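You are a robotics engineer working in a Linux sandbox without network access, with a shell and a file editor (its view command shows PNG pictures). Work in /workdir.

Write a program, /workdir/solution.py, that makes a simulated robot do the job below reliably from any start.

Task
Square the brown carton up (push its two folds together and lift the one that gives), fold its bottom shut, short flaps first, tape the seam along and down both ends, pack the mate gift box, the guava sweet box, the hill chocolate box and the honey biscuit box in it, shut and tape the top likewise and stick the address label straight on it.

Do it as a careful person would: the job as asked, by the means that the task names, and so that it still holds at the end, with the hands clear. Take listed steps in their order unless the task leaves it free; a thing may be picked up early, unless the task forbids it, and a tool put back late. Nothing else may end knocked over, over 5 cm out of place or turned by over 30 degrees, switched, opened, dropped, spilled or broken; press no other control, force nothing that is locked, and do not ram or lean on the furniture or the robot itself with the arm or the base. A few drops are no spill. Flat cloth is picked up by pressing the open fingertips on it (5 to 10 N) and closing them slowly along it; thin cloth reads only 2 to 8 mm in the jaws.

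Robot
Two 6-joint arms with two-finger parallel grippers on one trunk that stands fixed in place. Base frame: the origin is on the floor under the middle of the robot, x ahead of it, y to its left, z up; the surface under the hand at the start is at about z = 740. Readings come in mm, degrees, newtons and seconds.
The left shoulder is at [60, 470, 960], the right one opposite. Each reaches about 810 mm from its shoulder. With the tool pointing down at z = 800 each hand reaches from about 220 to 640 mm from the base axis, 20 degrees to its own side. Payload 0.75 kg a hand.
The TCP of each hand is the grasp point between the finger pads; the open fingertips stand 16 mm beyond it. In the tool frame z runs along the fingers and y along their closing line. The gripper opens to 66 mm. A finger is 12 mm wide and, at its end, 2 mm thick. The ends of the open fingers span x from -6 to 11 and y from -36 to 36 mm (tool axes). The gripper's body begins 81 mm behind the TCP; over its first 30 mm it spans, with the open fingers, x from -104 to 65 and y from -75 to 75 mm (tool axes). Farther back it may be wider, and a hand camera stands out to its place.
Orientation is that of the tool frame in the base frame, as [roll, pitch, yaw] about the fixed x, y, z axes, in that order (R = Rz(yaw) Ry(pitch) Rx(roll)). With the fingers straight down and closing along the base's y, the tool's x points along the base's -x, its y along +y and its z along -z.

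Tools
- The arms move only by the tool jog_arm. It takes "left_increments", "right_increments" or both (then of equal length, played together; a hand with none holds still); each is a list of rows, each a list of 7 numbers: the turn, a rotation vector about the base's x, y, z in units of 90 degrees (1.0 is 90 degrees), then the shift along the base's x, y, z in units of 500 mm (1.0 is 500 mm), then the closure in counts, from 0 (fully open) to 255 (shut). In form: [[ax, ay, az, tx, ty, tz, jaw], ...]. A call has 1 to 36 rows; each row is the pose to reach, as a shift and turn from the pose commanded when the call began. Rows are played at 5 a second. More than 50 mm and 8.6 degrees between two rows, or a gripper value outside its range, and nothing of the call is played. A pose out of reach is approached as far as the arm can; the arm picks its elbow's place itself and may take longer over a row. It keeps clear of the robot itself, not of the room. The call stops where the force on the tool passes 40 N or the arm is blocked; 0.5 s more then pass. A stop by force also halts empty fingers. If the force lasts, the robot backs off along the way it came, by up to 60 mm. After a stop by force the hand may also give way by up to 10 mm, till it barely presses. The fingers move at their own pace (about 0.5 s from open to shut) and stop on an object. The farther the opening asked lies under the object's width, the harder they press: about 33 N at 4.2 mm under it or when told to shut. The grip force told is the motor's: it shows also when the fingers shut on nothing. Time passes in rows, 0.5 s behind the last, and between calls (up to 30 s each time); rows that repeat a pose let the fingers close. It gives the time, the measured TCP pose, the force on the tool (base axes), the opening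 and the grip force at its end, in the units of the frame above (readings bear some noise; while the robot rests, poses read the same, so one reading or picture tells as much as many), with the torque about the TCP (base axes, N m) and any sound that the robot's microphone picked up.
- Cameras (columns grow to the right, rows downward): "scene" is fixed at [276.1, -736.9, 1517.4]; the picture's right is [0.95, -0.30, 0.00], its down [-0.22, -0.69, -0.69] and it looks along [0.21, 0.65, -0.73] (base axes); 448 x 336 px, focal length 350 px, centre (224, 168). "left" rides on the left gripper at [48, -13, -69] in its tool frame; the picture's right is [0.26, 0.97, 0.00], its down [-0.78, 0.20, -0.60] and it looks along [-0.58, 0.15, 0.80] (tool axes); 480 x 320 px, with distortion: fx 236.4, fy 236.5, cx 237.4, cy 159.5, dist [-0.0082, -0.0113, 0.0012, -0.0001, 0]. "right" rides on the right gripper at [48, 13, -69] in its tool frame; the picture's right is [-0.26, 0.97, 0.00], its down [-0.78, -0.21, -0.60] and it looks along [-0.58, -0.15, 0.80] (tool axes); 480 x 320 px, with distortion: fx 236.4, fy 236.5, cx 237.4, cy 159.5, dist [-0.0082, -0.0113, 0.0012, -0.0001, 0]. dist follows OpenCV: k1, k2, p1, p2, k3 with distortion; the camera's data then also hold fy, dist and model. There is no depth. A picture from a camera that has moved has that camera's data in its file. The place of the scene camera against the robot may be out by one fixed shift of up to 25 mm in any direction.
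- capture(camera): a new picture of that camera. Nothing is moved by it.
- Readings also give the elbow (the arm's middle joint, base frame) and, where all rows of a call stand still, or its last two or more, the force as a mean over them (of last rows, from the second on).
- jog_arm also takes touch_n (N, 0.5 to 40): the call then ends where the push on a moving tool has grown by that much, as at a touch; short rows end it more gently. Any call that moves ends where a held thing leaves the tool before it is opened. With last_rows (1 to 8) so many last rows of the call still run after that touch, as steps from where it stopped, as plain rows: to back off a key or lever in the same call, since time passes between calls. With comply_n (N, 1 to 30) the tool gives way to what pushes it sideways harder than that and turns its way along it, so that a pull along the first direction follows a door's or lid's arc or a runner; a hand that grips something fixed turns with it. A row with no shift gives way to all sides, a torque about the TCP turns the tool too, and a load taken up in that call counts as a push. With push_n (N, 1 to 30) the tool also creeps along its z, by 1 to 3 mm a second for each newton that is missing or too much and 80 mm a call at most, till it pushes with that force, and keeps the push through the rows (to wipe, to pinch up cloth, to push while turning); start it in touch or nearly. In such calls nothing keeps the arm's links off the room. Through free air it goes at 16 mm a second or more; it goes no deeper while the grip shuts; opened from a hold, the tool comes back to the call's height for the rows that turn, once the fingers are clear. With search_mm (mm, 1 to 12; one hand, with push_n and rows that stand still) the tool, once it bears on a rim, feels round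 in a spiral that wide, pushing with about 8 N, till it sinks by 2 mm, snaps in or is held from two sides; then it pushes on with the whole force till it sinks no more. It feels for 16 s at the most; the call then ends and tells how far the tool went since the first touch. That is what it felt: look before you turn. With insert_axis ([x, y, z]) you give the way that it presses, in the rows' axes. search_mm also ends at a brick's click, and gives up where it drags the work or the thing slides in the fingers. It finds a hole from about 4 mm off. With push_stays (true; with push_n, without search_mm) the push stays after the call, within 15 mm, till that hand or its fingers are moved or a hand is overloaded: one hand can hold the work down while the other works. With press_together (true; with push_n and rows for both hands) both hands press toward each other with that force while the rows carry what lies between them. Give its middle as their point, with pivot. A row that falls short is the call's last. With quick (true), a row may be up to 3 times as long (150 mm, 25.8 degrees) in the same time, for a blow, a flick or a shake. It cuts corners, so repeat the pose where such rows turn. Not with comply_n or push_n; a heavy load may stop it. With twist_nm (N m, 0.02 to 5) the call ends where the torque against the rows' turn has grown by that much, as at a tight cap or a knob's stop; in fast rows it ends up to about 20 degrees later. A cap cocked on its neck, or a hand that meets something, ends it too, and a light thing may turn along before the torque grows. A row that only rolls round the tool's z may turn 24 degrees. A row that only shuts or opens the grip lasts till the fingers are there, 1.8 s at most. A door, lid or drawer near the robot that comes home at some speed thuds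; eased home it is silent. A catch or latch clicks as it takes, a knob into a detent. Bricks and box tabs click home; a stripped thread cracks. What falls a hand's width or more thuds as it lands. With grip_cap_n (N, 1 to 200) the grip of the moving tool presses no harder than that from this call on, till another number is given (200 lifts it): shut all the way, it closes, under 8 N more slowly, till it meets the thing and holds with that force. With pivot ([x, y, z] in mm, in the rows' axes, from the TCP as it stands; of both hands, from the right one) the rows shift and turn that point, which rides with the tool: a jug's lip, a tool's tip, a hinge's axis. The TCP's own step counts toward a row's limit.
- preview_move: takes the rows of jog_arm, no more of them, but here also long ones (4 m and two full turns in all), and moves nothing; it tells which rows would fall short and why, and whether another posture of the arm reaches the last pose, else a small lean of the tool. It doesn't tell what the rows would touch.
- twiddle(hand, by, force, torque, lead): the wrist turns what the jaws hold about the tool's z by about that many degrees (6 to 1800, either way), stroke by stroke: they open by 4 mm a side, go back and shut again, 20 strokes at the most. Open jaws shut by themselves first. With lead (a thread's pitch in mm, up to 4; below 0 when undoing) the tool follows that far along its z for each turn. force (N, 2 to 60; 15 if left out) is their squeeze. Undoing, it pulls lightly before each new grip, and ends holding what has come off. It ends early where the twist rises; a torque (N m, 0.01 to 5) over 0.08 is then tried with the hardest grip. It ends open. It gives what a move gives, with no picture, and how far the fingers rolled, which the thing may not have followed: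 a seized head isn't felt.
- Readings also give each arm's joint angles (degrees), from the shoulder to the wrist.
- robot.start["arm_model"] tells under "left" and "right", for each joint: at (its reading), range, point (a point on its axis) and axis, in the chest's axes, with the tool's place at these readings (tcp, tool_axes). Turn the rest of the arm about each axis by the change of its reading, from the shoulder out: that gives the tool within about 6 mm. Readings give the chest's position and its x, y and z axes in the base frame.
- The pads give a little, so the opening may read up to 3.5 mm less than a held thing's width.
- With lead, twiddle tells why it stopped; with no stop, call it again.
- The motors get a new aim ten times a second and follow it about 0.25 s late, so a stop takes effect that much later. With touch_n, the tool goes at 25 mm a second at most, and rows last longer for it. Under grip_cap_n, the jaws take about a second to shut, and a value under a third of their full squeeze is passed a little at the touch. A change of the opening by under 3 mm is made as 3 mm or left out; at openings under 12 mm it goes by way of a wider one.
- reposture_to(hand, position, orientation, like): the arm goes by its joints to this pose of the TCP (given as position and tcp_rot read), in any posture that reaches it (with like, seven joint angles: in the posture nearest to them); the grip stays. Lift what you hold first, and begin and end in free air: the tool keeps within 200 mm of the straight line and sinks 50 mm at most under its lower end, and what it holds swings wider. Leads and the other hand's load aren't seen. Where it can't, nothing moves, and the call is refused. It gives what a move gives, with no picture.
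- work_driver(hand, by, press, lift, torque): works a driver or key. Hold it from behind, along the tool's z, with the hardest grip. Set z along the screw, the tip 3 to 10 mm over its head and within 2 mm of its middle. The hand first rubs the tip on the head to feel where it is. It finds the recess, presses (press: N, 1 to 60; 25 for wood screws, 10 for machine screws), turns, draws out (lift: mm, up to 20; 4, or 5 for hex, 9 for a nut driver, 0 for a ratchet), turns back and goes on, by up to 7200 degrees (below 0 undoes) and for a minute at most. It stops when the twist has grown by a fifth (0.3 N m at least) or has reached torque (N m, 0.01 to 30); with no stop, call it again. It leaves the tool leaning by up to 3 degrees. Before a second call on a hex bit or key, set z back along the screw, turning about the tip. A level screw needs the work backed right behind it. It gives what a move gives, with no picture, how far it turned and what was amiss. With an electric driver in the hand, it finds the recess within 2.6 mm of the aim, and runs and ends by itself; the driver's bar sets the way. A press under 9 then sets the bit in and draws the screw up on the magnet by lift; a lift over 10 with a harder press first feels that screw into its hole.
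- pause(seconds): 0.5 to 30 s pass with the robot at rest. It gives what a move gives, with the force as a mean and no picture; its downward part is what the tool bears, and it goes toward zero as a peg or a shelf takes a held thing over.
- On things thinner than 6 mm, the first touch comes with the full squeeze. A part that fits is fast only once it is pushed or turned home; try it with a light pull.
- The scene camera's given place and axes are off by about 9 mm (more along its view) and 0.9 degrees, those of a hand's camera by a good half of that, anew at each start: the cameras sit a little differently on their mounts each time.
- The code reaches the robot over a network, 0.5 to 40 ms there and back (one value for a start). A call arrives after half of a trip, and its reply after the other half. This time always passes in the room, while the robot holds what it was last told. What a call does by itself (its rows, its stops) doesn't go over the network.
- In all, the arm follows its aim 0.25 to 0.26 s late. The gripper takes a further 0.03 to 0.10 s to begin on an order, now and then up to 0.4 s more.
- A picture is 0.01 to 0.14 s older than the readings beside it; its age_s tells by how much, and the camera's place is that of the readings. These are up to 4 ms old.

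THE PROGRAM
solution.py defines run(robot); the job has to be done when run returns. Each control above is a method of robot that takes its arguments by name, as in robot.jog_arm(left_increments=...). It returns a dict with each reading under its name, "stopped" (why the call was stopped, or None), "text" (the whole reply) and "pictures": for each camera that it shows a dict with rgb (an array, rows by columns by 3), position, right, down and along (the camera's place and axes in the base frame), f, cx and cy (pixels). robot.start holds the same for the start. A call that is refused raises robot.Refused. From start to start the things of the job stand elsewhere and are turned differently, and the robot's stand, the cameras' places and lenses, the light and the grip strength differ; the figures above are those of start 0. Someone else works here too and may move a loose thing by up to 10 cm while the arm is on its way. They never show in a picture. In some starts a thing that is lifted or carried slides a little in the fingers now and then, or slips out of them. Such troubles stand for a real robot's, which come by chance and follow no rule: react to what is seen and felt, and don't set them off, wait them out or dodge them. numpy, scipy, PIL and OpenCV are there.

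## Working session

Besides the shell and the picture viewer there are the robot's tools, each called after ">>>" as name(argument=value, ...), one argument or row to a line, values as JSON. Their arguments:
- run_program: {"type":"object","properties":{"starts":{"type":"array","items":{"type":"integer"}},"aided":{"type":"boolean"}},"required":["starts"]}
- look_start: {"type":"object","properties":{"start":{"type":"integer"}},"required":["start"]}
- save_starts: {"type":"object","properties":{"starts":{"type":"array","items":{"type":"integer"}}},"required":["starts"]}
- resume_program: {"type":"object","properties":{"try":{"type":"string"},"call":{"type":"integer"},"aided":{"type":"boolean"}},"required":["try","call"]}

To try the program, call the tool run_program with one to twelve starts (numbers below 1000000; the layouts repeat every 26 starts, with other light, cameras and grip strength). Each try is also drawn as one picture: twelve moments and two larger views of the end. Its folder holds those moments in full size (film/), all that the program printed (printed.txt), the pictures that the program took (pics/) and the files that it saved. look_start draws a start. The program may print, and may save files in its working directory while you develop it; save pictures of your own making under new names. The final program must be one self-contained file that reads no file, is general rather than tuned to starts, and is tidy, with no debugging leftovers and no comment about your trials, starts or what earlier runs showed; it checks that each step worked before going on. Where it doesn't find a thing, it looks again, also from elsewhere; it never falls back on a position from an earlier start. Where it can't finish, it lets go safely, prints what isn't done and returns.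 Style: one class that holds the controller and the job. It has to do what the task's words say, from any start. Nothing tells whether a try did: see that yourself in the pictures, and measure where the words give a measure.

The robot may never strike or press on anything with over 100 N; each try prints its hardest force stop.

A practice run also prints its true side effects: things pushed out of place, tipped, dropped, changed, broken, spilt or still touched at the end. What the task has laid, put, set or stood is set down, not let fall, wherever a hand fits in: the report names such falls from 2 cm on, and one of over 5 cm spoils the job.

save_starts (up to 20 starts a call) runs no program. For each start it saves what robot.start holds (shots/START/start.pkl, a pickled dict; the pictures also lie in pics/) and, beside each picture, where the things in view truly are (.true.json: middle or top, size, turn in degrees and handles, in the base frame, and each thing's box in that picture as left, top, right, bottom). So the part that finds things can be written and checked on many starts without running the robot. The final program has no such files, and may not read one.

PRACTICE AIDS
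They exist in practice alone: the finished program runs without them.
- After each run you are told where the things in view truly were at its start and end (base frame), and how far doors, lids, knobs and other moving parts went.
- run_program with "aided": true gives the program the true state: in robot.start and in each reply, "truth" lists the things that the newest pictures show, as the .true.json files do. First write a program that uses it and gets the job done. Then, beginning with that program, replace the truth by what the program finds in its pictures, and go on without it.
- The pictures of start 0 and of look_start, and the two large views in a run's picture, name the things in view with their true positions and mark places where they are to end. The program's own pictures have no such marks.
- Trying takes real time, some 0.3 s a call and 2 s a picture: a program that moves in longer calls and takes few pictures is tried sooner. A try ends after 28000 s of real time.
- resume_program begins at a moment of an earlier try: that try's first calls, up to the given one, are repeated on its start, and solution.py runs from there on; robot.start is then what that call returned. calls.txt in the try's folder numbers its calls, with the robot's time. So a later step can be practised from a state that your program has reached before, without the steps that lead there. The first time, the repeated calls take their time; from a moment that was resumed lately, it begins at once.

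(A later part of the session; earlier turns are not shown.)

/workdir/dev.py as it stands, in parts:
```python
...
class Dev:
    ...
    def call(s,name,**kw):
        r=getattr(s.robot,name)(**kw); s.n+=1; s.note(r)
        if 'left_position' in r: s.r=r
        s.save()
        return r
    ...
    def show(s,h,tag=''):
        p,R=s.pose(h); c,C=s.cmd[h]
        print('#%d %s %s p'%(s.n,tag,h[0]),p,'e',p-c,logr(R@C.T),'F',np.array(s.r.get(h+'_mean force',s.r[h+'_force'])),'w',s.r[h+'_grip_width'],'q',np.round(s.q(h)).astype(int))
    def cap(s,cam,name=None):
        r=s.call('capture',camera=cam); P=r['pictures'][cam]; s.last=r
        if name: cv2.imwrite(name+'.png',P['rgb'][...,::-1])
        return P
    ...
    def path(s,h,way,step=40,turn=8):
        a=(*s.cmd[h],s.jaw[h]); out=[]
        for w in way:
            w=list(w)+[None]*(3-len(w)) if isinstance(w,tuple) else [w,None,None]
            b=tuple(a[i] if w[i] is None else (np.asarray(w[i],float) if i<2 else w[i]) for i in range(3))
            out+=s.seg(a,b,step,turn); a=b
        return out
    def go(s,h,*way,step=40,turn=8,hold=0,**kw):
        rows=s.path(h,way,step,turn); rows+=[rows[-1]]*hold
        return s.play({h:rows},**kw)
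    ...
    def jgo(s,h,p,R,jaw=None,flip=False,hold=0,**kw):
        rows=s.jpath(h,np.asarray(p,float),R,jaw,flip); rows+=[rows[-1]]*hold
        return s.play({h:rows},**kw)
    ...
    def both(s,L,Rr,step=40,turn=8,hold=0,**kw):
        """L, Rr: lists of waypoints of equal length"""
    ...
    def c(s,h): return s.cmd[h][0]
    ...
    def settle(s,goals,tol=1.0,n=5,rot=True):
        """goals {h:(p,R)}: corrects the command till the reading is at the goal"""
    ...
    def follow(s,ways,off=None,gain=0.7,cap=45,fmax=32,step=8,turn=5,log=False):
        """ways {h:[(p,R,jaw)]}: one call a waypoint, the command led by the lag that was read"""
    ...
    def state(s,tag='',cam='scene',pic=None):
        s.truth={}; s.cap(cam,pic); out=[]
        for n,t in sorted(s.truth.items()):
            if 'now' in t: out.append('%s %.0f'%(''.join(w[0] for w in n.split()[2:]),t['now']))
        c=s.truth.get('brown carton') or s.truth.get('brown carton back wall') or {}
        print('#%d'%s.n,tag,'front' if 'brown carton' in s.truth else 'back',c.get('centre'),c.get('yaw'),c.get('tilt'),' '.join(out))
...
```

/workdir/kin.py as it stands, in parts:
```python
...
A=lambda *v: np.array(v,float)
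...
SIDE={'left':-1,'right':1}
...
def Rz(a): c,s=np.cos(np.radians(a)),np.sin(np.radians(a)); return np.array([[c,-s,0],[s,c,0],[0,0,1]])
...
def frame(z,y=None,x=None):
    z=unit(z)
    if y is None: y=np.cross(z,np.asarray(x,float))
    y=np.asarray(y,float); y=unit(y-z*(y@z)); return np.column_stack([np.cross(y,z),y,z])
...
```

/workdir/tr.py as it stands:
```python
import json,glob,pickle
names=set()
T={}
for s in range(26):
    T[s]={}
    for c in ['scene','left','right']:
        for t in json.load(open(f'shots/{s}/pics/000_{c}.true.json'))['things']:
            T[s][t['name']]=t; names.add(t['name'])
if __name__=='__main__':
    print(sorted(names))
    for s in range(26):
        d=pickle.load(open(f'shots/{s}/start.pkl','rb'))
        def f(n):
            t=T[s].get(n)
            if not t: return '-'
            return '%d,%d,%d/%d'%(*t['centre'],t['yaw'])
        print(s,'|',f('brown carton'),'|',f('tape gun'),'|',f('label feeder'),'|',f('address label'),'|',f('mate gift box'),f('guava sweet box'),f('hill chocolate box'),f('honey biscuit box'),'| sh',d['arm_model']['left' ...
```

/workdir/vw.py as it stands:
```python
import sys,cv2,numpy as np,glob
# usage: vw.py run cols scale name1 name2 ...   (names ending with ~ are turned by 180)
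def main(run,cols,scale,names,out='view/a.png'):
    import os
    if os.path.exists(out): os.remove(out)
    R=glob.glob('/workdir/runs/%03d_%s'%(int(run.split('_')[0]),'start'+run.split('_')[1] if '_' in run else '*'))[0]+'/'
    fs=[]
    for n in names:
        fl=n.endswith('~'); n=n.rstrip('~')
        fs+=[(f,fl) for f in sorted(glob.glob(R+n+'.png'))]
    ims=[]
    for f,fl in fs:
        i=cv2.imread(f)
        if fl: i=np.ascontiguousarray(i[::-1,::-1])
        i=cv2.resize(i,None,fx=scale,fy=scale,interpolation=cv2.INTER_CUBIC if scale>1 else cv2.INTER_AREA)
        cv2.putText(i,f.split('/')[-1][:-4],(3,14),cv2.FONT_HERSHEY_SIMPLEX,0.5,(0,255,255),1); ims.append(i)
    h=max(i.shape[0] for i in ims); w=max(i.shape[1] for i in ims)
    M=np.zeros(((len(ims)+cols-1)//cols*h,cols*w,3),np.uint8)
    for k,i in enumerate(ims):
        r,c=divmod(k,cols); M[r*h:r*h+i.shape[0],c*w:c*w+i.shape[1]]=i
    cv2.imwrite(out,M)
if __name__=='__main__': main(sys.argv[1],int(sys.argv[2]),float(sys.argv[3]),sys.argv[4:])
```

View /workdir/view/a.png

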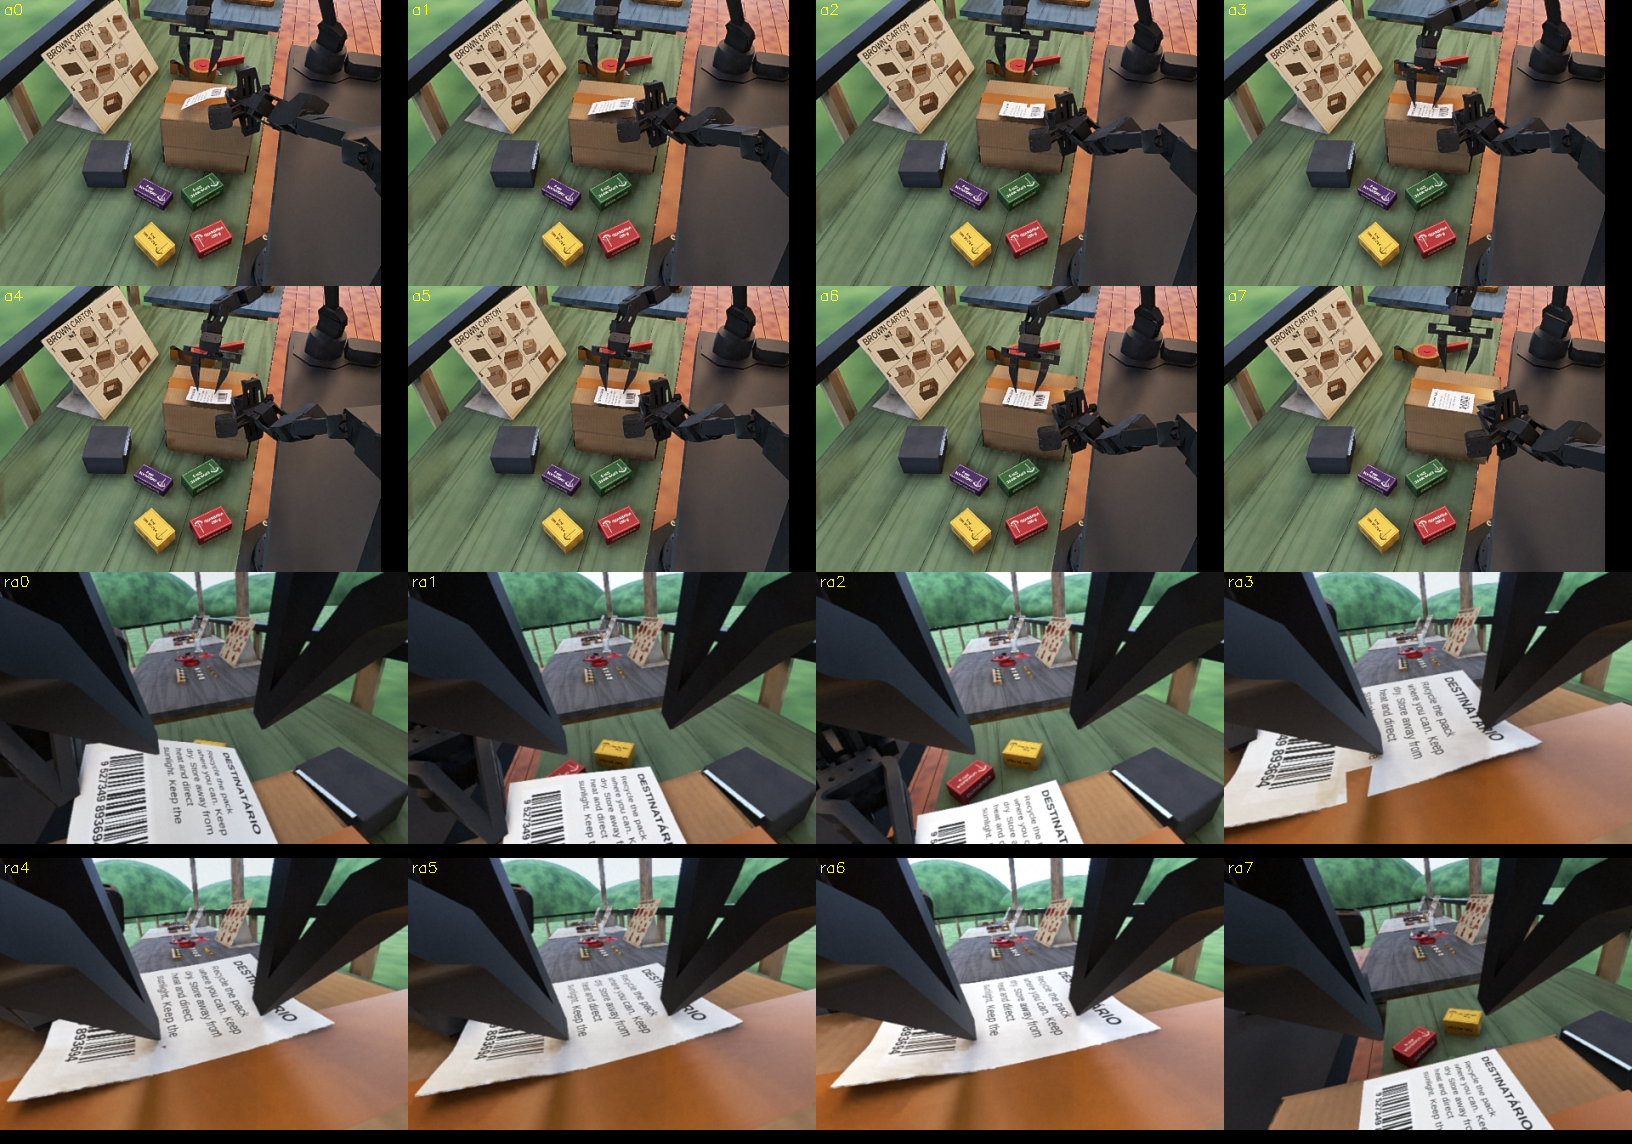

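```bash
cd /workdir; cat > solution.py <<'E'
import sys; sys.path.insert(0,'/workdir')
from dev import *
def run(robot):
    d=Dev(robot,(42,80))
    c0={h:d.c(h) for h in SIDE}
    def up(t): d.both(*[[c0[h]+Z*110] for h in SIDE],step=25,quiet=True); d.state(t)
    def down(t,dz=0): d.both(*[[c0[h]+Z*dz] for h in SIDE],step=25,quiet=True); d.state(t)
    for k in (2,2,4):
        t=time.time()
        for i in range(k): d.call('pause',seconds=30)
        d.state('held'); up('after %d'%k); down('down'); print(time.time()-t)
E
```

```text
(no output)
```

>>> resume_program(
  try="042_start13",
  call=80,
  aided=true,
)

```text
start 13: the program ran to its end; ended at 341 s after 23 calls; force stops 0; side effects: parcel left bottom is still touched; parcel right bottom is still touched; picture: runs/066_start13/film.png
truly, at the start (base frame, mm): brown carton middle [417.0, -67.0, 742.0], turned -90.0 degrees; mate gift box middle [360.0, 134.0, 760.0], turned 50.0 degrees; brown carton inside top [372.0, -67.0, 828.0], turned -90.0 degrees; guava sweet box middle [309.0, 264.0, 757.0], turned -138.0 degrees; hill chocolate box middle [490.0, 172.0, 753.0], turned -16.0 degrees; honey biscuit box middle [434.0, 314.0, 760.0], turned -30.0 degrees; address label middle [613.0, 115.0, 815.0], turned -76.0 degrees; brown carton left bottom flap middle [327.0, -31.0, 749.0], turned to 0.0 degrees (shut 90.0, open 0.0); brown carton front bottom flap middle [323.0, -66.0, 742.0], turned to 0.0 degrees (shut 90.0, open 0.0); brown carton left wall middle [417.0, -32.0, 749.0], turned to 2.0 degrees (shut 90.0, open 0.0); brown carton left top flap middle [507.0, -32.0, 749.0], turned to 0.0 degrees (shut 90.0, open 0.0); brown carton back bottom flap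 middle [322.0, -236.0, 752.0], turned to 0.0 degrees (shut 90.0, open 0.0); brown carton front top flap middle [510.0, -68.0, 742.0], turned to 0.0 degrees (shut 90.0, open 0.0); brown carton back wall middle [416.0, -237.0, 752.0], turned to 178.0 degrees (shut 90.0, open 0.0); brown carton back top flap middle [509.0, -237.0, 752.0], turned to 0.0 degrees (shut 90.0, open 0.0); label feeder middle [638.0, 121.0, 777.0], turned -76.0 degrees
truly, at the end (base frame, mm): brown carton middle [278.0, -63.0, 876.0], turned -96.0 degrees; mate gift box middle [360.0, 134.0, 760.0], turned 50.0 degrees; brown carton inside top [364.0, -73.0, 921.0], turned -96.0 degrees; guava sweet box middle [309.0, 264.0, 757.0], turned -138.0 degrees; hill chocolate box middle [490.0, 172.0, 753.0], turned -16.0 degrees; honey biscuit box middle [434.0, 314.0, 760.0], turned -30.0 degrees; address label middle [613.0, 115.0, 815.0], turned -76.0 degrees; brown carton right bottom flap middle [356.0, -161.0, 899.0], turned to 123.3 degrees (shut 90.0, open 0.0); brown carton left bottom flap middle [372.0, 12.0, 896.0], turned to 128.4 degrees (shut 90.0, open 0.0); brown carton left wall middle [376.0, 45.0, 876.0], turned to 87.7 degrees (shut 90.0, open 0.0); brown carton right wall middle [351.0, -197.0, 876.0], turned to 87.7 degrees (shut 90.0, open 0.0); brown carton back wall middle [449.0, -88.0, 876.0], turned to 92.3 degrees (shut 90.0, open 0.0); brown carton back bottom flap middle [449.0, -88.0, 970.0], turned to 0.1 degrees (shut 90.0, open 0.0); brown carton right top flap middle [351.0, -197.0, 787.0], turned to -0.0 degrees (shut 90.0, open 0.0); brown carton front bottom flap middle [277.0, -63.0, 970.0], turned to -1.3 degrees (shut 90.0, open 0.0); brown carton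 left top flap middle [376.0, 45.0, 787.0], turned to -0.0 degrees (shut 90.0, open 0.0)
truly, parts that move: brown carton left bottom flap turns from 90 (shut) to 0 (open) degrees: 0 at the start, 0 to 128.6 on the way, 128.4 at the end; brown carton front bottom flap turns from 90 (shut) to 0 (open) degrees: 0 at the start, -1.5 to 0 on the way, -1.3 at the end; brown carton left wall turns from 90 (shut) to 0 (open) degrees: 2 at the start, 2 to 135 on the way, 87.7 at the end; brown carton left top flap turns from 90 (shut) to 0 (open) degrees: 0 at the start, 0 to 0 on the way, -0 at the end; brown carton back bottom flap turns from 90 (shut) to 0 (open) degrees: 0 at the start, -3.3 to 0.4 on the way, 0.1 at the end; brown carton front top flap turns from 90 (shut) to 0 (open) degrees: 0 at the start, -0.9 to 5 on the way, -0.4 at the end; brown carton back wall turns from 90 (shut) to 0 (open) degrees: 178 at the start, 45 to 178 on the way, 92.3 at the end; brown carton back top flap turns from 90 (shut) to 0 (open) degrees: 0 at the start, -1.2 to 7.5 on the way, 0.6 at the end
#83 held front [287.0, -60.0, 876.0] -94.0 90 bbf 0 btf 3 bw 93 fbf -1 lbf 128 ltf -0 lw 87 rbf 123 rtf -0
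#85 after 2 front [286.0, -63.0, 876.0] -95.0 90 bbf 0 bw 92 fbf -1 lbf 77 ltf -0 lw 88 rbf 74 rtf -0 rw 88
#87 down front [287.0, -63.0, 876.0] -95.0 90 bbf 0 btf 2 bw 92 fbf -1 lbf 128 ltf -0 lw 88 rbf 122 rtf -0
214.19580960273743
#90 held front [287.0, -63.0, 876.0] -95.0 90 bbf 0 btf 2 bw 92 fbf -1 lbf 128 ltf -0 lw 88 rbf 125 rtf -0
#92 after 2 front [280.0, -64.0, 876.0] -96.0 90 bbf 0 bw 92 fbf -1 lbf 77 ltf -0 lw 88 rbf 76 rtf -0 rw 88
#94 down front [282.0, -64.0, 876.0] -96.0 90 bbf 0 btf 1 bw 92 fbf -1 ftf 0 lbf 128 ltf -0 lw 88 rtf -0
208.7264175415039
#99 held front [282.0, -64.0, 876.0] -96.0 90 bbf 0 btf 1 bw 92 fbf -1 ftf 0 lbf 128 ltf -0 lw 88 rtf -0
#101 after 4 front [275.0, -63.0, 876.0] -96.0 90 bbf 0 bw 92 fbf -1 lbf 77 ltf -0 lw 88 rbf 76 rtf -0 rw 88
#103 down front [278.0, -63.0, 876.0] -96.0 90 bbf 0 btf 1 bw 92 fbf -1 ftf -0 lbf 128 ltf -0 lw 88 rtf -0
413.1539661884308
```

```bash
cd /workdir/runs; for r in 043 045 048 049 051; do echo "=== $r"; cat ${r}_start*/solution.py | tail -n +3 | cut -c1-230; cat ${r}_start*/printed.txt | cut -c1-150 | tail -22; done
```

```text
=== 043
def run(robot):
    d=Dev(robot,(42,82))
    c,n=A(373.5,-68.5,927),Rz(-5)@X; l=np.cross(Z,n)
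    def P(h,a,w,**k):
        out=SIDE[h]*n
        return wipe(c+87*out,out,-SIDE[h]*l,a,w,gam=48,ds=5,**k)
    d.play({h:d.jpath(h,*P(h,-15,50,back=90,dz=20)) for h in SIDE},quiet=True)
    d.both(*[[P(h,-15,50,back=40),P(h,-15,50)] for h in SIDE],step=20,quiet=True); d.state('in',pic='a0')
    off=None
    for k,seq in enumerate([((-4,40),(6,36),(14,36)),((24,36),(34,36)),((46,36),(60,36)),((75,34),(90,30))]):
        off=d.follow({h:[P(h,a,w,tau=max(0,a)/6,r=62) for a,w in seq] for h in SIDE},off,log=k>0,gain=0.5); d.state('%d'%seq[-1][0],pic='a%d'%(k+1))
        if not off: break
#85 in front [287.0, -58.0, 876.0] -95.0 90 bbf 0 btf 2 bw 92 fbf -1 ftf 0 lbf 70 ltf -0 lw 88 rbf 65 rw 88
#89 14 front [285.0, -61.0, 876.0] -97.0 89 bbf 4 btf 1 bw 91 fbf 5 ftf 0 lbf 70 lw 89 rbf 65 rtf -0 rw 89
   #90 l miss [-16.9  -6.    2.5] off [17.5  5.3  1.8] F [-11.5   9.8   2.3]
   #90 r miss [14.8 -9.7  0.1] off [-14.8   5.5  10.5] F [14.5  3.4 -1.1]
   #91 l miss [-24.9 -12.2   7.1] off [29.9 11.4 -1.8] F [-17.8  12.    5.6]
   #91 r miss [ 23.2 -16.3   2.3] off [-26.4  13.7   9.3] F [20.2  0.  -0.5]
#92 34 front [285.0, -70.0, 876.0] -98.0 89 bbf 5 btf 1 bw 90 fbf 6 ftf 1 lbf 70 lw 90 rbf 66 rw 90
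   #93 l miss [-34.8 -18.1  12.7] off [40.8 17.6 -7. ] F [-20.9  12.   13.3]
   #93 r miss [ 30.6 -19.9   7.8] off [-38.9  22.    5.1] F [25.6 -2.7  1.4]
  STOP stopped in row 4 (right hand): the arm was blocked (hand on something outside); the commanded pose is now the measured one
   #94 l miss [-49.8 -25.5  19.1] off [ 39.8  18.4 -10. ] F [ 1.4 -2.7 -0.4]
   #94 r miss [ 40.7 -21.3  18.5] off [-39.3  21.7  -2.8] F [ 1.1  0.5 -0.1]
   follow ended
#95 60 front [281.0, -81.0, 876.0] -96.0 90 bbf 6 btf 2 bw 90 fbf 5 ftf 2 lbf 70 ltf -0 lw 90 rbf 66 rw 90
=== 045
def run(robot):
    d=Dev(robot,(44,87))
    c,n=A(373.5,-68.5,927),Rz(-5)@X; l=np.cross(Z,n)
    def P(h,rho,w,**k):
        return corner(c-87*n,-n,-SIDE[h]*l,rho,w,**k)
    for k,(rho,w,ds) in enumerate(((16,20,0),(45,18,4),(60,14,12),(72,11,18))):
        d.both(*[[P(h,rho,w,dz=-8,ds=ds,do=-5)] for h in SIDE],step=15,turn=5,quiet=k<2); d.state('%d'%rho,pic='a%d'%(k+2))
    d.both(*[[P(h,50,30,dz=0,ds=25,do=-8),P(h,45,40,dz=0,ds=80,do=-12),P(h,30,40,dz=60,ds=100)] for h in SIDE],step=15,turn=5,quiet=True); d.state('out',pic='a7')
    c,l,n=standing(d); n=np.cross(l,Z); c=c+927*Z; print(c,l)
    def P(h,a,w,**k):
        out=SIDE[h]*n
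        return wipe(c+87*out,out,-SIDE[h]*l,a,w,gam=48,ds=5,**k)
    d.play({h:d.jpath(h,*P(h,-15 if h=='right' else 5,60,back=150,dz=20)) for h in SIDE},quiet=True)
    d.both(*[[P(h,-15 if h=='right' else 5,60,back=b) for b in (70,0)] for h in SIDE],step=20,quiet=True); d.state('in',pic='b0')
    off=None
    for k,seq in enumerate([((5,50),(15,44),(25,40)),((35,36),(46,36)),((60,36),(75,34)),((90,30),)]):
        off=d.follow({h:[P(h,max(a,15) if h=='left' else a,w,tau=max(0,a)/6,r=62) for a,w in seq] for h in SIDE},off,log=k>0,gain=0.5,fmax=26); d.state('%d'%seq[-1][0],pic='b%d'%(k+1))
        if not off: break
#89 16 front [284.0, -58.0, 876.0] -95.0 90 bbf 0 fbf -1 ftf 2 lbf 109 ltf -0 lw 88 rbf 108 rtf -0 rw 88
#91 45 front [278.0, -57.0, 876.0] -94.0 90 bbf 0 fbf 27 ftf 5 lbf 98 ltf -0 lw 88 rbf 95 rtf -0 rw 88
#92  l p [299.9  27.1 948.3] e [-4.2 -9.6 15.7] [-3.3 -0.3  0.1] F [-2.3 -3.   9.3] w 13.3 q [ 40  28  97  75  70 -52]
#92  r p [ 282.2 -146.4  944. ] e [-4.7 13.6 11.4] [ 3.3 -0.4  1. ] F [-3.2  8.9  8.5] w 13.1 q [ 28  13 124  77  70 -65]
#93 60 front [272.0, -56.0, 876.0] -93.0 90 bbf 0 bw 92 fbf 42 lbf 90 ltf -0 lw 88 rbf 88 rtf -0 rw 88
#94  l p [300.5  25.  955.1] e [ -4.6 -17.9  25.4] [-3.6 -3.5  0.4] F [ -3.8 -13.6  18.5] w 12.4 q [ 40  30  94  77  75 -45]
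#94  r p [ 284.8 -148.   949.8] e [-1.9 18.3 20.1] [ 1.9 -4.6  1.4] F [-5.6 15.1 32.4] w 11.0 q [ 26  15 121  76  75 -58]
#95 72 front [268.0, -58.0, 884.0] -93.0 93 bbf 0 fbf 48 ftf 1 lbf 108 ltf -0 lw 88 rbf 92 rtf -0 rw 88
#97 out front [286.0, -46.0, 876.0] -93.0 90 bbf 0 fbf 20 ftf -1 lbf 88 ltf 0 lw 88 rbf 78 rtf 0 rw 88
[372.2 -53.5 927. ] [0. 1. 0.]
#100 in front [286.0, -46.0, 876.0] -93.0 90 bbf 0 btf 1 bw 92 fbf 20 ftf -1 lbf 88 lw 88 rbf 78 rw 88
#104 25 front [277.0, -49.0, 876.0] -94.0 88 bbf 1 btf 1 bw 92 fbf 21 ftf 0 lbf 88 lw 88 rbf 78 rw 88
   #105 l miss [-23.5  -9.5   3. ] off [21.6 10.9  1.8] F [-8. -1.  5.]
   #105 r miss [ 19.2 -12.7   1.9] off [-20.5   8.2   9.9] F [17.1  3.9  0.3]
   #106 l miss [-31.7 -12.7   9.5] off [37.4 17.2 -2.9] F [-18.3  11.8   9.4]
   #106 r miss [ 25.5 -16.8   3.7] off [-33.2  16.6   8. ] F [17.7  0.6 -1.4]
#107 46 front [272.0, -55.0, 876.0] -96.0 90 bbf 2 btf 1 bw 92 fbf 22 ftf 5 lbf 88 lw 88 rbf 78 rw 88
   #108 l miss [-37.5 -19.4  20.7] off [39.7 19.  -9.4] F [-27.6  17.2  19.9]
   #108 r miss [ 34.3 -18.6  14.7] off [-40.   20.6   0.5] F [30.9 -0.4  6.7]
   follow ended
#109 75 front [272.0, -62.0, 876.0] -94.0 90 bbf 2 btf 3 bw 92 fbf 22 ftf 3 lbf 88 lw 88 rbf 78 rw 88
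=== 048
def run(robot):
    d=Dev(robot,(47,84))
    c,n=A(371.5,-71,927),Rz(-5)@X; l=np.cross(Z,n)
    def P(h,rho,w,**k):
        out=-SIDE[h]*n
        return corner(c+87*out,out,-SIDE[h]*l,rho,w,d=36,**k)
    d.both(*[[d.c(h)+Z*50-SIDE[h]*Y*60] for h in SIDE],quiet=True)
    d.play({h:d.jpath(h,*P(h,10,66,dz=100,ds=60,do=-25)) for h in SIDE},quiet=True)
    d.both(*[[P(h,10,66,dz=50,ds=15,do=-25),P(h,10,66,dz=35,do=-25),P(h,10,50,dz=-8,do=-18)] for h in SIDE],step=20,quiet=True); d.state('down',pic='a1')
    for k,(rho,w) in enumerate(((20,20),(35,16),(52,14))):
        d.both(*[[P(h,rho,w,dz=-8,do=-3)] for h in SIDE],step=15,turn=5,quiet=k<2); d.state('%d'%rho,pic='a%d'%(k+2))
    d.call('pause',seconds=4)
    d.both(*[[P(h,38,30,dz=0,do=-8),P(h,38,44,dz=0,ds=70,do=-14),P(h,30,44,dz=70,ds=90)] for h in SIDE],step=15,turn=5,quiet=True); d.state('out',pic='a7')
    try: c,l,n=standing(d); n=np.cross(l,Z); c=c+927*Z; print(c,l)
    except Exception: pass
    def P(h,a,w,**k):
        out=SIDE[h]*n
        return wipe(c+87*out,out,-SIDE[h]*l,a,w,gam=48,ds=5,**k)
    d.play({h:d.jpath(h,*P(h,0,60,back=150,dz=20)) for h in SIDE},quiet=True)
    d.both(*[[P(h,0,60,back=b) for b in (70,0)] for h in SIDE],step=20,quiet=True); d.state('in',pic='b0')
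    off=None
    for k,seq in enumerate([((15,44),(25,40),(35,36)),((46,36),(60,36)),((75,34),(90,30),)]):
        off=d.follow({h:[P(h,a,w,tau=max(0,a)/6,r=62) for a,w in seq] for h in SIDE},off,log=k>0,gain=0.5,fmax=26); d.state('%d'%seq[-1][0],pic='b%d'%(k+1))
        if not off: break
#88 down front [286.0, -62.0, 876.0] -95.0 90 bbf 0 bw 92 fbf -1 lbf 114 ltf -0 lw 88 rbf 109 rtf -0 rw 88
#90 20 front [281.0, -64.0, 876.0] -94.0 90 bbf 0 btf 0 bw 91 fbf 1 lbf 110 ltf -0 lw 89 rbf 107 rw 89
#92 35 front [282.0, -64.0, 876.0] -94.0 90 bbf 14 btf 0 bw 91 fbf 15 lbf 104 ltf -0 lw 89 rbf 100 rw 89
  STOP stopped in row 4 (right hand): the held thing left the tool; the commanded pose is now the measured one
#93  l p [459.7  14.7 943.3] e [0. 0. 0.] [0. 0. 0.] F [-0.1  1.1  0.5] w 13.8 q [  39   30   90   77   33 -152]
#93  r p [ 287.  -153.4  941.6] e [0. 0. 0.] [0. 0. 0.] F [-0.6 -0.3  1.9] w 14.0 q [ 28   8 127  77  62 -72]
#94 52 front [280.0, -65.0, 876.0] -92.0 90 bbf 25 bw 92 fbf 30 lbf 97 ltf -0 lw 88 rbf 94 rtf -0 rw 88
#97 out front [270.0, -42.0, 876.0] -90.0 90 bbf 9 bw 91 fbf 11 lbf 82 ltf 2 lw 89 rbf 80 rtf 0 rw 89
[357.  -43.8 927. ] [0. 1. 0.]
#100 in front [270.0, -42.0, 876.0] -90.0 90 bbf 9 btf 1 bw 91 fbf 11 ftf 2 lbf 82 lw 89 rbf 80 rw 89
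#104 35 front [265.0, -48.0, 876.0] -90.0 90 bbf 14 btf 0 bw 90 fbf 15 ftf 2 lbf 81 lw 90 rbf 80 rw 90
   #105 l miss [-26.3 -13.8  12.3] off [ 25.3  14.2 -18.4] F [-11.9   2.1  14. ]
   #105 r miss [22.  -7.5 11.9] off [-25.4   8.6  -8.1] F [19.2  8.7  8. ]
   #106 l miss [-33.5 -18.   19.1] off [ 34.1  18.8 -22.6] F [-20.3   9.3  21.7]
   #106 r miss [28.5 -8.1 22. ] off [-39.   12.4 -18.8] F [24.9  6.  16.7]
   follow ended
#107 60 front [265.0, -50.0, 876.0] -91.0 90 bbf 17 btf -0 bw 90 fbf 17 ftf 2 lbf 81 lw 90 rbf 81 rw 90
=== 049
def run(robot):
    d=Dev(robot,(47,84))
    c,n=A(371.5,-71,927),Rz(-5)@X; l=np.cross(Z,n)
    def P(h,rho,w,**k):
        out=-SIDE[h]*n
        return corner(c+87*out,out,-SIDE[h]*l,rho,w,d=32,**k)
    d.both(*[[d.c(h)+Z*50-SIDE[h]*Y*60] for h in SIDE],quiet=True)
    d.play({h:d.jpath(h,*P(h,10,66,dz=100,ds=60,do=-25),flip=h=='left') for h in SIDE},quiet=True)
    d.both(*[[P(h,10,66,dz=50,ds=15,do=-25),P(h,10,66,dz=35,do=-25),P(h,10,50,dz=-8,do=-18)] for h in SIDE],step=20,quiet=True); d.state('down',pic='a1')
    for k,(rho,w) in enumerate(((20,20),(42,16),(64,14))):
        d.both(*[[P(h,rho,w,dz=-8,do=-3)] for h in SIDE],step=15,turn=5,quiet=k<2); d.state('%d'%rho,pic='a%d'%(k+2))
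    d.call('pause',seconds=6); d.state('held')
    d.both(*[[P(h,50,30,dz=0,do=-8),P(h,45,44,dz=0,ds=70,do=-14),P(h,30,44,dz=70,ds=90)] for h in SIDE],step=15,turn=5,quiet=True); d.state('out',pic='a7')
    try: c,l,n=standing(d); n=np.cross(l,Z); c=c+927*Z; print(c,l)
    except Exception: pass
    def P(h,a,w,**k):
        out=SIDE[h]*n
        return wipe(c+87*out,out,-SIDE[h]*l,a,w,gam=48,ds=5,**k)
    d.play({h:d.jpath(h,*P(h,10,60,back=150,dz=20)) for h in SIDE},quiet=True)
    d.both(*[[P(h,10,60,back=b) for b in (70,0)] for h in SIDE],step=20,quiet=True); d.state('in',pic='b0')
    off=None
    for k,seq in enumerate([((25,44),(35,36)),((46,36),(60,36)),((75,34),(90,30),)]):
        off=d.follow({h:[P(h,a,w,tau=max(0,a)/6,r=62) for a,w in seq] for h in SIDE},off,log=k>0,gain=0.5,fmax=26); d.state('%d'%seq[-1][0],pic='b%d'%(k+1))
        if not off: break
#92 42 front [285.0, -65.0, 876.0] -95.0 90 bbf 22 bw 92 fbf 23 lbf 100 ltf -0 lw 88 rbf 97 rtf -0 rw 88
  STOP stopped in row 3 (right hand): the held thing left the tool; the commanded pose is now the measured one
  STOP stopped in row 3 (left hand): the held thing left the tool; the commanded pose is now the measured one
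#95  l p [455.6  13.8 947.5] e [-2.3 -6.5 10.5] [-0.9 -1.1 -0.9] F [ 3.1 -3.5  7.4] w 14.0 q [ 42  27  99 -66 -26 -22]
#95  r p [ 290.  -163.   943.4] e [ 4.9 -0.7  6.4] [ 0.9 -0.9 -0.9] F [-1.7 -1.2  7.1] w 13.3 q [ 25  12 124  75  72 -61]
#96 64 front [282.0, -70.0, 876.0] -95.0 90 bbf 44 bw 91 fbf 44 lbf 90 ltf -0 lw 89 rbf 89 rtf -0 rw 89
#98 held front [282.0, -70.0, 876.0] -95.0 90 bbf 44 bw 91 fbf 44 lbf 90 ltf -0 lw 89 rbf 89 rtf -0 rw 89
#100 out back [420.0, -114.0, 876.0] None None bbf 18 bw 90 fbf 16 lbf 82 ltf -0 lw 90 rbf 82 rtf -0 rw 90
[ 333.2 -121.5  927. ] [-0.1  1.   0. ]
   ['left hand out of reach, approached as far as the arm can: row 16 (row 16: joint 6 at its end (1 is at the shoulder); short by 5.0 mm and 9.0 degr
Traceback (most recent call last):
  File "solution.py", line 21, in run
    d.play({h:d.jpath(h,*P(h,10,60,back=150,dz=20)) for h in SIDE},quiet=True)
    ~~~~~~^^^^^^^^^^^^^^^^^^^^^^^^^^^^^^^^^^^^^^^^^^^^^^^^^^^^^^^^^^^^^^^^^^^^
  File "/workdir/dev.py", line 60, in play
    if any('out of reach' in l for l in extra): raise RuntimeError('out of reach')
                                                ^^^^^^^^^^^^^^^^^^^^^^^^^^^^^^^^^^
RuntimeError: out of reach
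=== 051
def run(robot):
    d=Dev(robot,(49,98))
    c,n=A(368.5,-77.5,927),Rz(-5)@X; l=np.cross(Z,n)
    def P(h,rho,w,**k):
        out=-SIDE[h]*n
        return corner(c+87*out,out,-SIDE[h]*l,rho,w,d=32,**k)
    h='left'
    d.go(h,P(h,50,34,dz=8,do=-8),P(h,45,44,dz=8,ds=70,do=-14),P(h,30,44,dz=90,ds=100),step=15,turn=5,quiet=True); d.state('out',pic='a0')
    def W(h,out,a,w,**k): return wipe(c+87*out,out,-SIDE[h]*l,a,w,gam=48,**k)
    d.repost(h,*W(h,n,10,60,back=130,dz=20))
    d.go(h,*[W(h,n,10,60,back=b) for b in (70,0)],step=20,quiet=True); d.state('in',pic='b0')
    off=None
    for k,seq in enumerate([((25,44),(35,36)),((46,36),(60,30)),((75,20),(90,10),)]):
        off=d.follow({h:[W(h,n,a,w,tau=max(0,a)/6,r=62) for a,w in seq]},off,log=True,gain=0.5,fmax=26); d.state('%d'%seq[-1][0],pic='b%d'%(k+1))
        if not off: break
#100 out back [441.0, -46.0, 885.0] None None bbf 18 btf -1 bw 88 fbf 41 lbf 88 ltf 1 lw 92 rbf 90 rtf -0 rw 92
#101 repost l p [ 427.7   30.  1096.7] e [  2.4   3.6 -13.3] [1.1 0.4 0.3] F [-7.1  7.2 -4.8] w 43.7 q [ 38  26  59  41  71 118]
#103 in back [440.0, -47.0, 885.0] None None bbf 19 btf -1 bw 88 fbf 41 ftf 2 lbf 87 lw 92 rbf 90 rtf -0 rw 92
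   #104 l miss [ 2.6  3.2 -9.8] off [-1.3 -1.6  4.9] F [-7.3  7.4  0.4]
   #105 l miss [ 7.2  5.  -5. ] off [-4.9 -4.1  7.4] F [-6.2  6.4 -0.2]
#106 35 back [435.0, -44.0, 884.0] None None bbf 24 btf -1 bw 89 fbf 42 lbf 86 ltf 1 lw 91 rbf 90 rtf -0 rw 91
   #107 l miss [14.6  5.1  2. ] off [-12.2  -6.7   6.4] F [ 9.9 -5.5  7.7]
   #108 l miss [22.1  9.1 12.1] off [-23.3 -11.2   0.4] F [7.8 0.7 9.7]
#109 60 back [428.0, -42.0, 879.0] None None bbf 16 btf -3 bw 89 fbf 42 lbf 86 ltf 1 lw 91 rbf 88 rtf -0 rw 91
   #110 l miss [28.7 13.4 25. ] off [-37.6 -17.9 -12.1] F [ 3.   8.  18.3]
   #111 l miss [28.7 13.5 42.6] off [-35.1 -16.7 -22.6] F [ 6.6 13.3 34.1]
   follow ended
#112 90 back [423.0, -41.0, 876.0] None None bbf 3 btf -5 bw 89 fbf 43 lbf 86 ltf 1 lw 91 rbf 88 rtf -0 rw 91
```

```bash
cd /workdir; cat >> dev.py <<'E'
def straddle(c,out,side,u,z,th,s=65,gam=12,w=66):
    """open jaws astride a long flap; the inner fingertip u from its hinge and z above it; leaning inward by th"""
    t,g=np.radians([th,gam]); y=out*np.cos(t)+Z*np.sin(t); up=Z*np.cos(t)-out*np.sin(t)
    zz=-up*np.cos(g)-side*np.sin(g); R=frame(zz,x=-side*np.cos(g)+up*np.sin(g))
    return c+(87-u)*out+s*side+z*Z+w/2*y-R@A(0,0,16),R,255*(1-w/66)
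def hold(c,side,n,z=-8,s=70,dn=-15,tau=45,w=0):
    t=np.radians(tau); R=frame(-Z*np.cos(t)-side*np.sin(t),x=-n)
    return c+s*side+dn*n+z*Z-R@A(0,0,16),R,255
E
cat > solution.py <<'E'
import sys; sys.path.insert(0,'/workdir')
from dev import *
def run(robot):
    d=Dev(robot,(47,84)); d.lax=1
    c,n=A(371.5,-71,927),Rz(-5)@X; l=np.cross(Z,n)
    h='right'
    S=lambda *a,**k: straddle(c,n,-l,*a,**k)
    d.both([hold(c,l,n,60)],[d.c(h)+Z*60],quiet=True)
    d.go('left',hold(c,l,n,-18),step=12); d.state('held',pic='a0')
    d.jgo(h,*S(17,130,28),quiet=True); d.settle({h:S(17,100,28)[:2]},n=1); d.cap(h,'r0')
    d.go(h,d.c(h)-Z*110,step=15); d.state('down',pic='a1'); d.cap(h,'r1')
    off=None
    for k,seq in enumerate([((35,-8,28),(52,-8,28)),((70,-8,28),(87,-8,28)),((98,-2,22),(110,4,12)),((120,2,4),(122,-3,0))]):
        off=d.follow({h:[S(*a) for a in seq]},off,log=True,gain=0.5,fmax=28); d.state('%d'%seq[-1][0],pic='a%d'%(k+2)); d.cap(h,'r%d'%(k+2))
        if not off: break
E
python3 dry.py 13 47 84
```

```text
calls 25 time 16 pics 12
```

>>> resume_program(
  try="047_start13",
  call=84,
  aided=true,
)

```text
start 13: the program ran to its end; ended at 137 s after 25 calls; force stops 0; side effects: parcel left bottom is still touched; parcel right bottom is still touched; parcel back bottom is still touched; picture: runs/067_start13/film.png
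truly, at the start (base frame, mm): brown carton middle [417.0, -67.0, 742.0], turned -90.0 degrees; mate gift box middle [360.0, 134.0, 760.0], turned 50.0 degrees; brown carton inside top [372.0, -67.0, 828.0], turned -90.0 degrees; guava sweet box middle [309.0, 264.0, 757.0], turned -138.0 degrees; hill chocolate box middle [490.0, 172.0, 753.0], turned -16.0 degrees; honey biscuit box middle [434.0, 314.0, 760.0], turned -30.0 degrees; address label middle [613.0, 115.0, 815.0], turned -76.0 degrees; brown carton left bottom flap middle [327.0, -31.0, 749.0], turned to 0.0 degrees (shut 90.0, open 0.0); brown carton front bottom flap middle [323.0, -66.0, 742.0], turned to 0.0 degrees (shut 90.0, open 0.0); brown carton left wall middle [417.0, -32.0, 749.0], turned to 2.0 degrees (shut 90.0, open 0.0); brown carton left top flap middle [507.0, -32.0, 749.0], turned to 0.0 degrees (shut 90.0, open 0.0); brown carton back bottom flap middle [322.0, -236.0, 752.0], turned to 0.0 degrees (shut 90.0, open 0.0); brown carton front top flap middle [510.0, -68.0, 742.0], turned to 0.0 degrees (shut 90.0, open 0.0); brown carton back wall middle [416.0, -237.0, 752.0], turned to 178.0 degrees (shut 90.0, open 0.0); brown carton back top flap middle [509.0, -237.0, 752.0], turned to 0.0 degrees (shut 90.0, open 0.0); label feeder middle [638.0, 121.0, 777.0], turned -76.0 degrees
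truly, at the end (base frame, mm): brown carton middle [245.0, -29.0, 876.0], turned -112.0 degrees; mate gift box middle [360.0, 134.0, 760.0], turned 50.0 degrees; guava sweet box middle [309.0, 264.0, 757.0], turned -138.0 degrees; hill chocolate box middle [490.0, 172.0, 753.0], turned -16.0 degrees; honey biscuit box middle [434.0, 314.0, 760.0], turned -30.0 degrees; address label middle [613.0, 115.0, 815.0], turned -76.0 degrees; brown carton left bottom flap middle [359.0, 15.0, 910.0], turned to 107.7 degrees (shut 90.0, open 0.0); brown carton left wall middle [373.0, 54.0, 876.0], turned to 92.1 degrees (shut 90.0, open 0.0); brown carton right bottom flap middle [296.0, -131.0, 924.0], turned to 88.7 degrees (shut 90.0, open 0.0); brown carton back bottom flap middle [408.0, -88.0, 970.0], turned to 1.0 degrees (shut 90.0, open 0.0); brown carton back wall middle [409.0, -88.0, 876.0], turned to 87.9 degrees (shut 90.0, open 0.0); brown carton right wall middle [282.0, -172.0, 876.0], turned to 92.1 degrees (shut 90.0, open 0.0); brown carton front bottom flap middle [244.0, -29.0, 970.0], turned to -1.4 degrees (shut 90.0, open 0.0); brown carton left top flap middle [373.0, 54.0, 787.0], turned to -0.0 degrees (shut 90.0, open 0.0); brown carton back top flap middle [409.0, -88.0, 783.0], turned to -0.1 degrees (shut 90.0, open 0.0); brown carton front top flap middle [247.0, -30.0, 783.0], turned to 2.1 degrees (shut 90.0, open 0.0)
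truly, parts that move: brown carton left bottom flap turns from 90 (shut) to 0 (open) degrees: 0 at the start, 0 to 128.1 on the way, 107.7 at the end; brown carton front bottom flap turns from 90 (shut) to 0 (open) degrees: 0 at the start, -1.5 to 0 on the way, -1.4 at the end; brown carton left wall turns from 90 (shut) to 0 (open) degrees: 2 at the start, 2 to 92.2 on the way, 92.1 at the end; brown carton left top flap turns from 90 (shut) to 0 (open) degrees: 0 at the start, 0 to 0 on the way, -0 at the end; brown carton back bottom flap turns from 90 (shut) to 0 (open) degrees: 0 at the start, 0 to 3.9 on the way, 1 at the end; brown carton front top flap turns from 90 (shut) to 0 (open) degrees: 0 at the start, 0 to 2.2 on the way, 2.1 at the end; brown carton back wall turns from 90 (shut) to 0 (open) degrees: 178 at the start, 87.8 to 178 on the way, 87.9 at the end; brown carton back top flap turns from 90 (shut) to 0 (open) degrees: 0 at the start, -0.1 to 1.1 on the way, -0.1 at the end
#86  l p [362.1   7.9 926.6] e [-1.5 -3.4  6.3] [-0.9 -0.5  0.7] F [ 0.7 -1.2  3.9] w 0.0 q [46 25 93 54 41  6]
#87 held front [285.0, -62.0, 876.0] -95.0 90 bbf 0 bw 92 fbf -1 ftf 1 lbf 106 ltf -0 lw 88 rbf 74 rw 88
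#91  r p [ 454.6 -142.4  954.8] e [-0.1  5.4  3.4] [-1.5 -0.8 -0.3] F [-1.3  0.7  3.5] w 66.0 q [ 44  16  95 -18  42 147]
#92 down front [285.0, -62.0, 876.0] -95.0 90 bbf 0 bw 92 fbf -1 ftf 1 lbf 108 ltf -0 lw 88 rbf 90 rw 88
   #94 r miss [ 6.1  0.3 -4.1] off [-3.1 -0.1  2.1] F [6.1 4.  1.3]
   #95 r miss [ 2.7  0.1 -4.2] off [-4.4 -0.2  4.2] F [ 7.3  5.1 -0.3]
#96 52 front [274.0, -59.0, 876.0] -100.0 90 bbf 4 bw 88 fbf -1 ftf 1 lbf 108 ltf -0 lw 92 rbf 100 rw 92
   #98 r miss [ 1.7 -0.6 -2.3] off [-5.3  0.1  5.3] F [6.3 4.6 0.3]
   #99 r miss [ 1.  -0.1 -0.5] off [-5.8  0.1  5.6] F [ 6.   4.9 -0.3]
#100 87 front [251.0, -35.0, 876.0] -110.0 90 bbf 4 btf 0 bw 88 fbf -1 ftf 2 lbf 107 ltf -0 lw 92 rbf 97 rw 92
   #102 r miss [-4.9  0.2 -2.8] off [-3.3  0.1  7. ] F [ 0.1 -0.9 -1.8]
   #103 r miss [-3.7  0.9  4.5] off [-1.5 -0.4  4.7] F [-3.9 -5.5 -0.9]
#104 110 front [245.0, -29.0, 876.0] -112.0 90 bbf 1 btf -0 bw 88 fbf -1 ftf 2 lbf 108 ltf -0 lw 92 rbf 81 rw 92
   #106 r miss [-1.6 -0.   3.8] off [-0.7 -0.4  2.8] F [-4.2 -3.9 -0.5]
   #107 r miss [-0.7  0.8  3.6] off [-0.3 -0.8  1. ] F [-4.4 -3.9  1.9]
#108 122 front [245.0, -29.0, 876.0] -112.0 90 bbf 1 btf -0 bw 88 fbf -1 ftf 2 lbf 108 ltf -0 lw 92 rbf 89 rw 92
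```

```bash
cd /workdir; python3 vw.py 67 4 0.85 'a*' 'r*'
```

```text
(no output)
```

View /workdir/view/a.png

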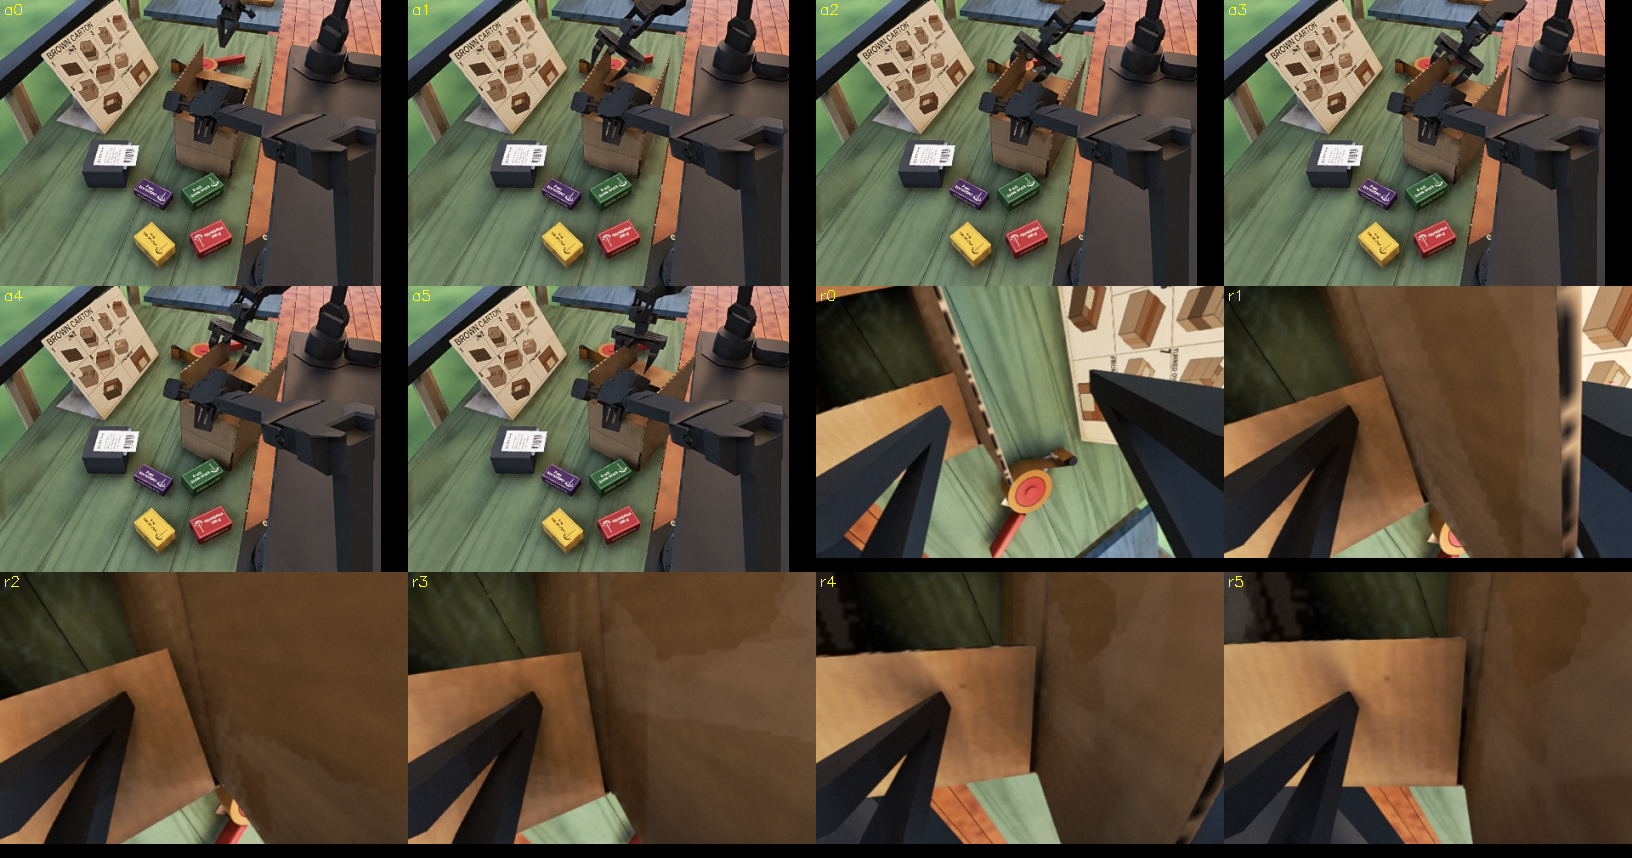

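```bash
cd /workdir; cat > solution.py <<'E'
import sys; sys.path.insert(0,'/workdir')
from dev import *
def run(robot):
    d=Dev(robot,(67,92)); d.lax=1
    c,n=A(371.5,-71,927),Rz(-5)@X; l=np.cross(Z,n)
    h='right'
    S=lambda *a,**k: straddle(c,n,-l,*a,s=55,**k)
    d.go('left',hold(c,l,n,-38),step=6); d.state('held')
    off=None
    for k,seq in enumerate([((35,-6,28),(52,-6,28)),((70,-6,28),(87,-6,28)),((98,-2,22),(110,4,12)),((120,2,4),(122,-3,0))]):
        off=d.follow({h:[S(*a) for a in seq]},off,log=True,gain=0.5,fmax=28); d.state('%d'%seq[-1][0],pic='a%d'%(k+2)); d.show('left')
        if not off: break
E
python3 dry.py 13 67 92
```

```text
calls 14 time 9 pics 5
```

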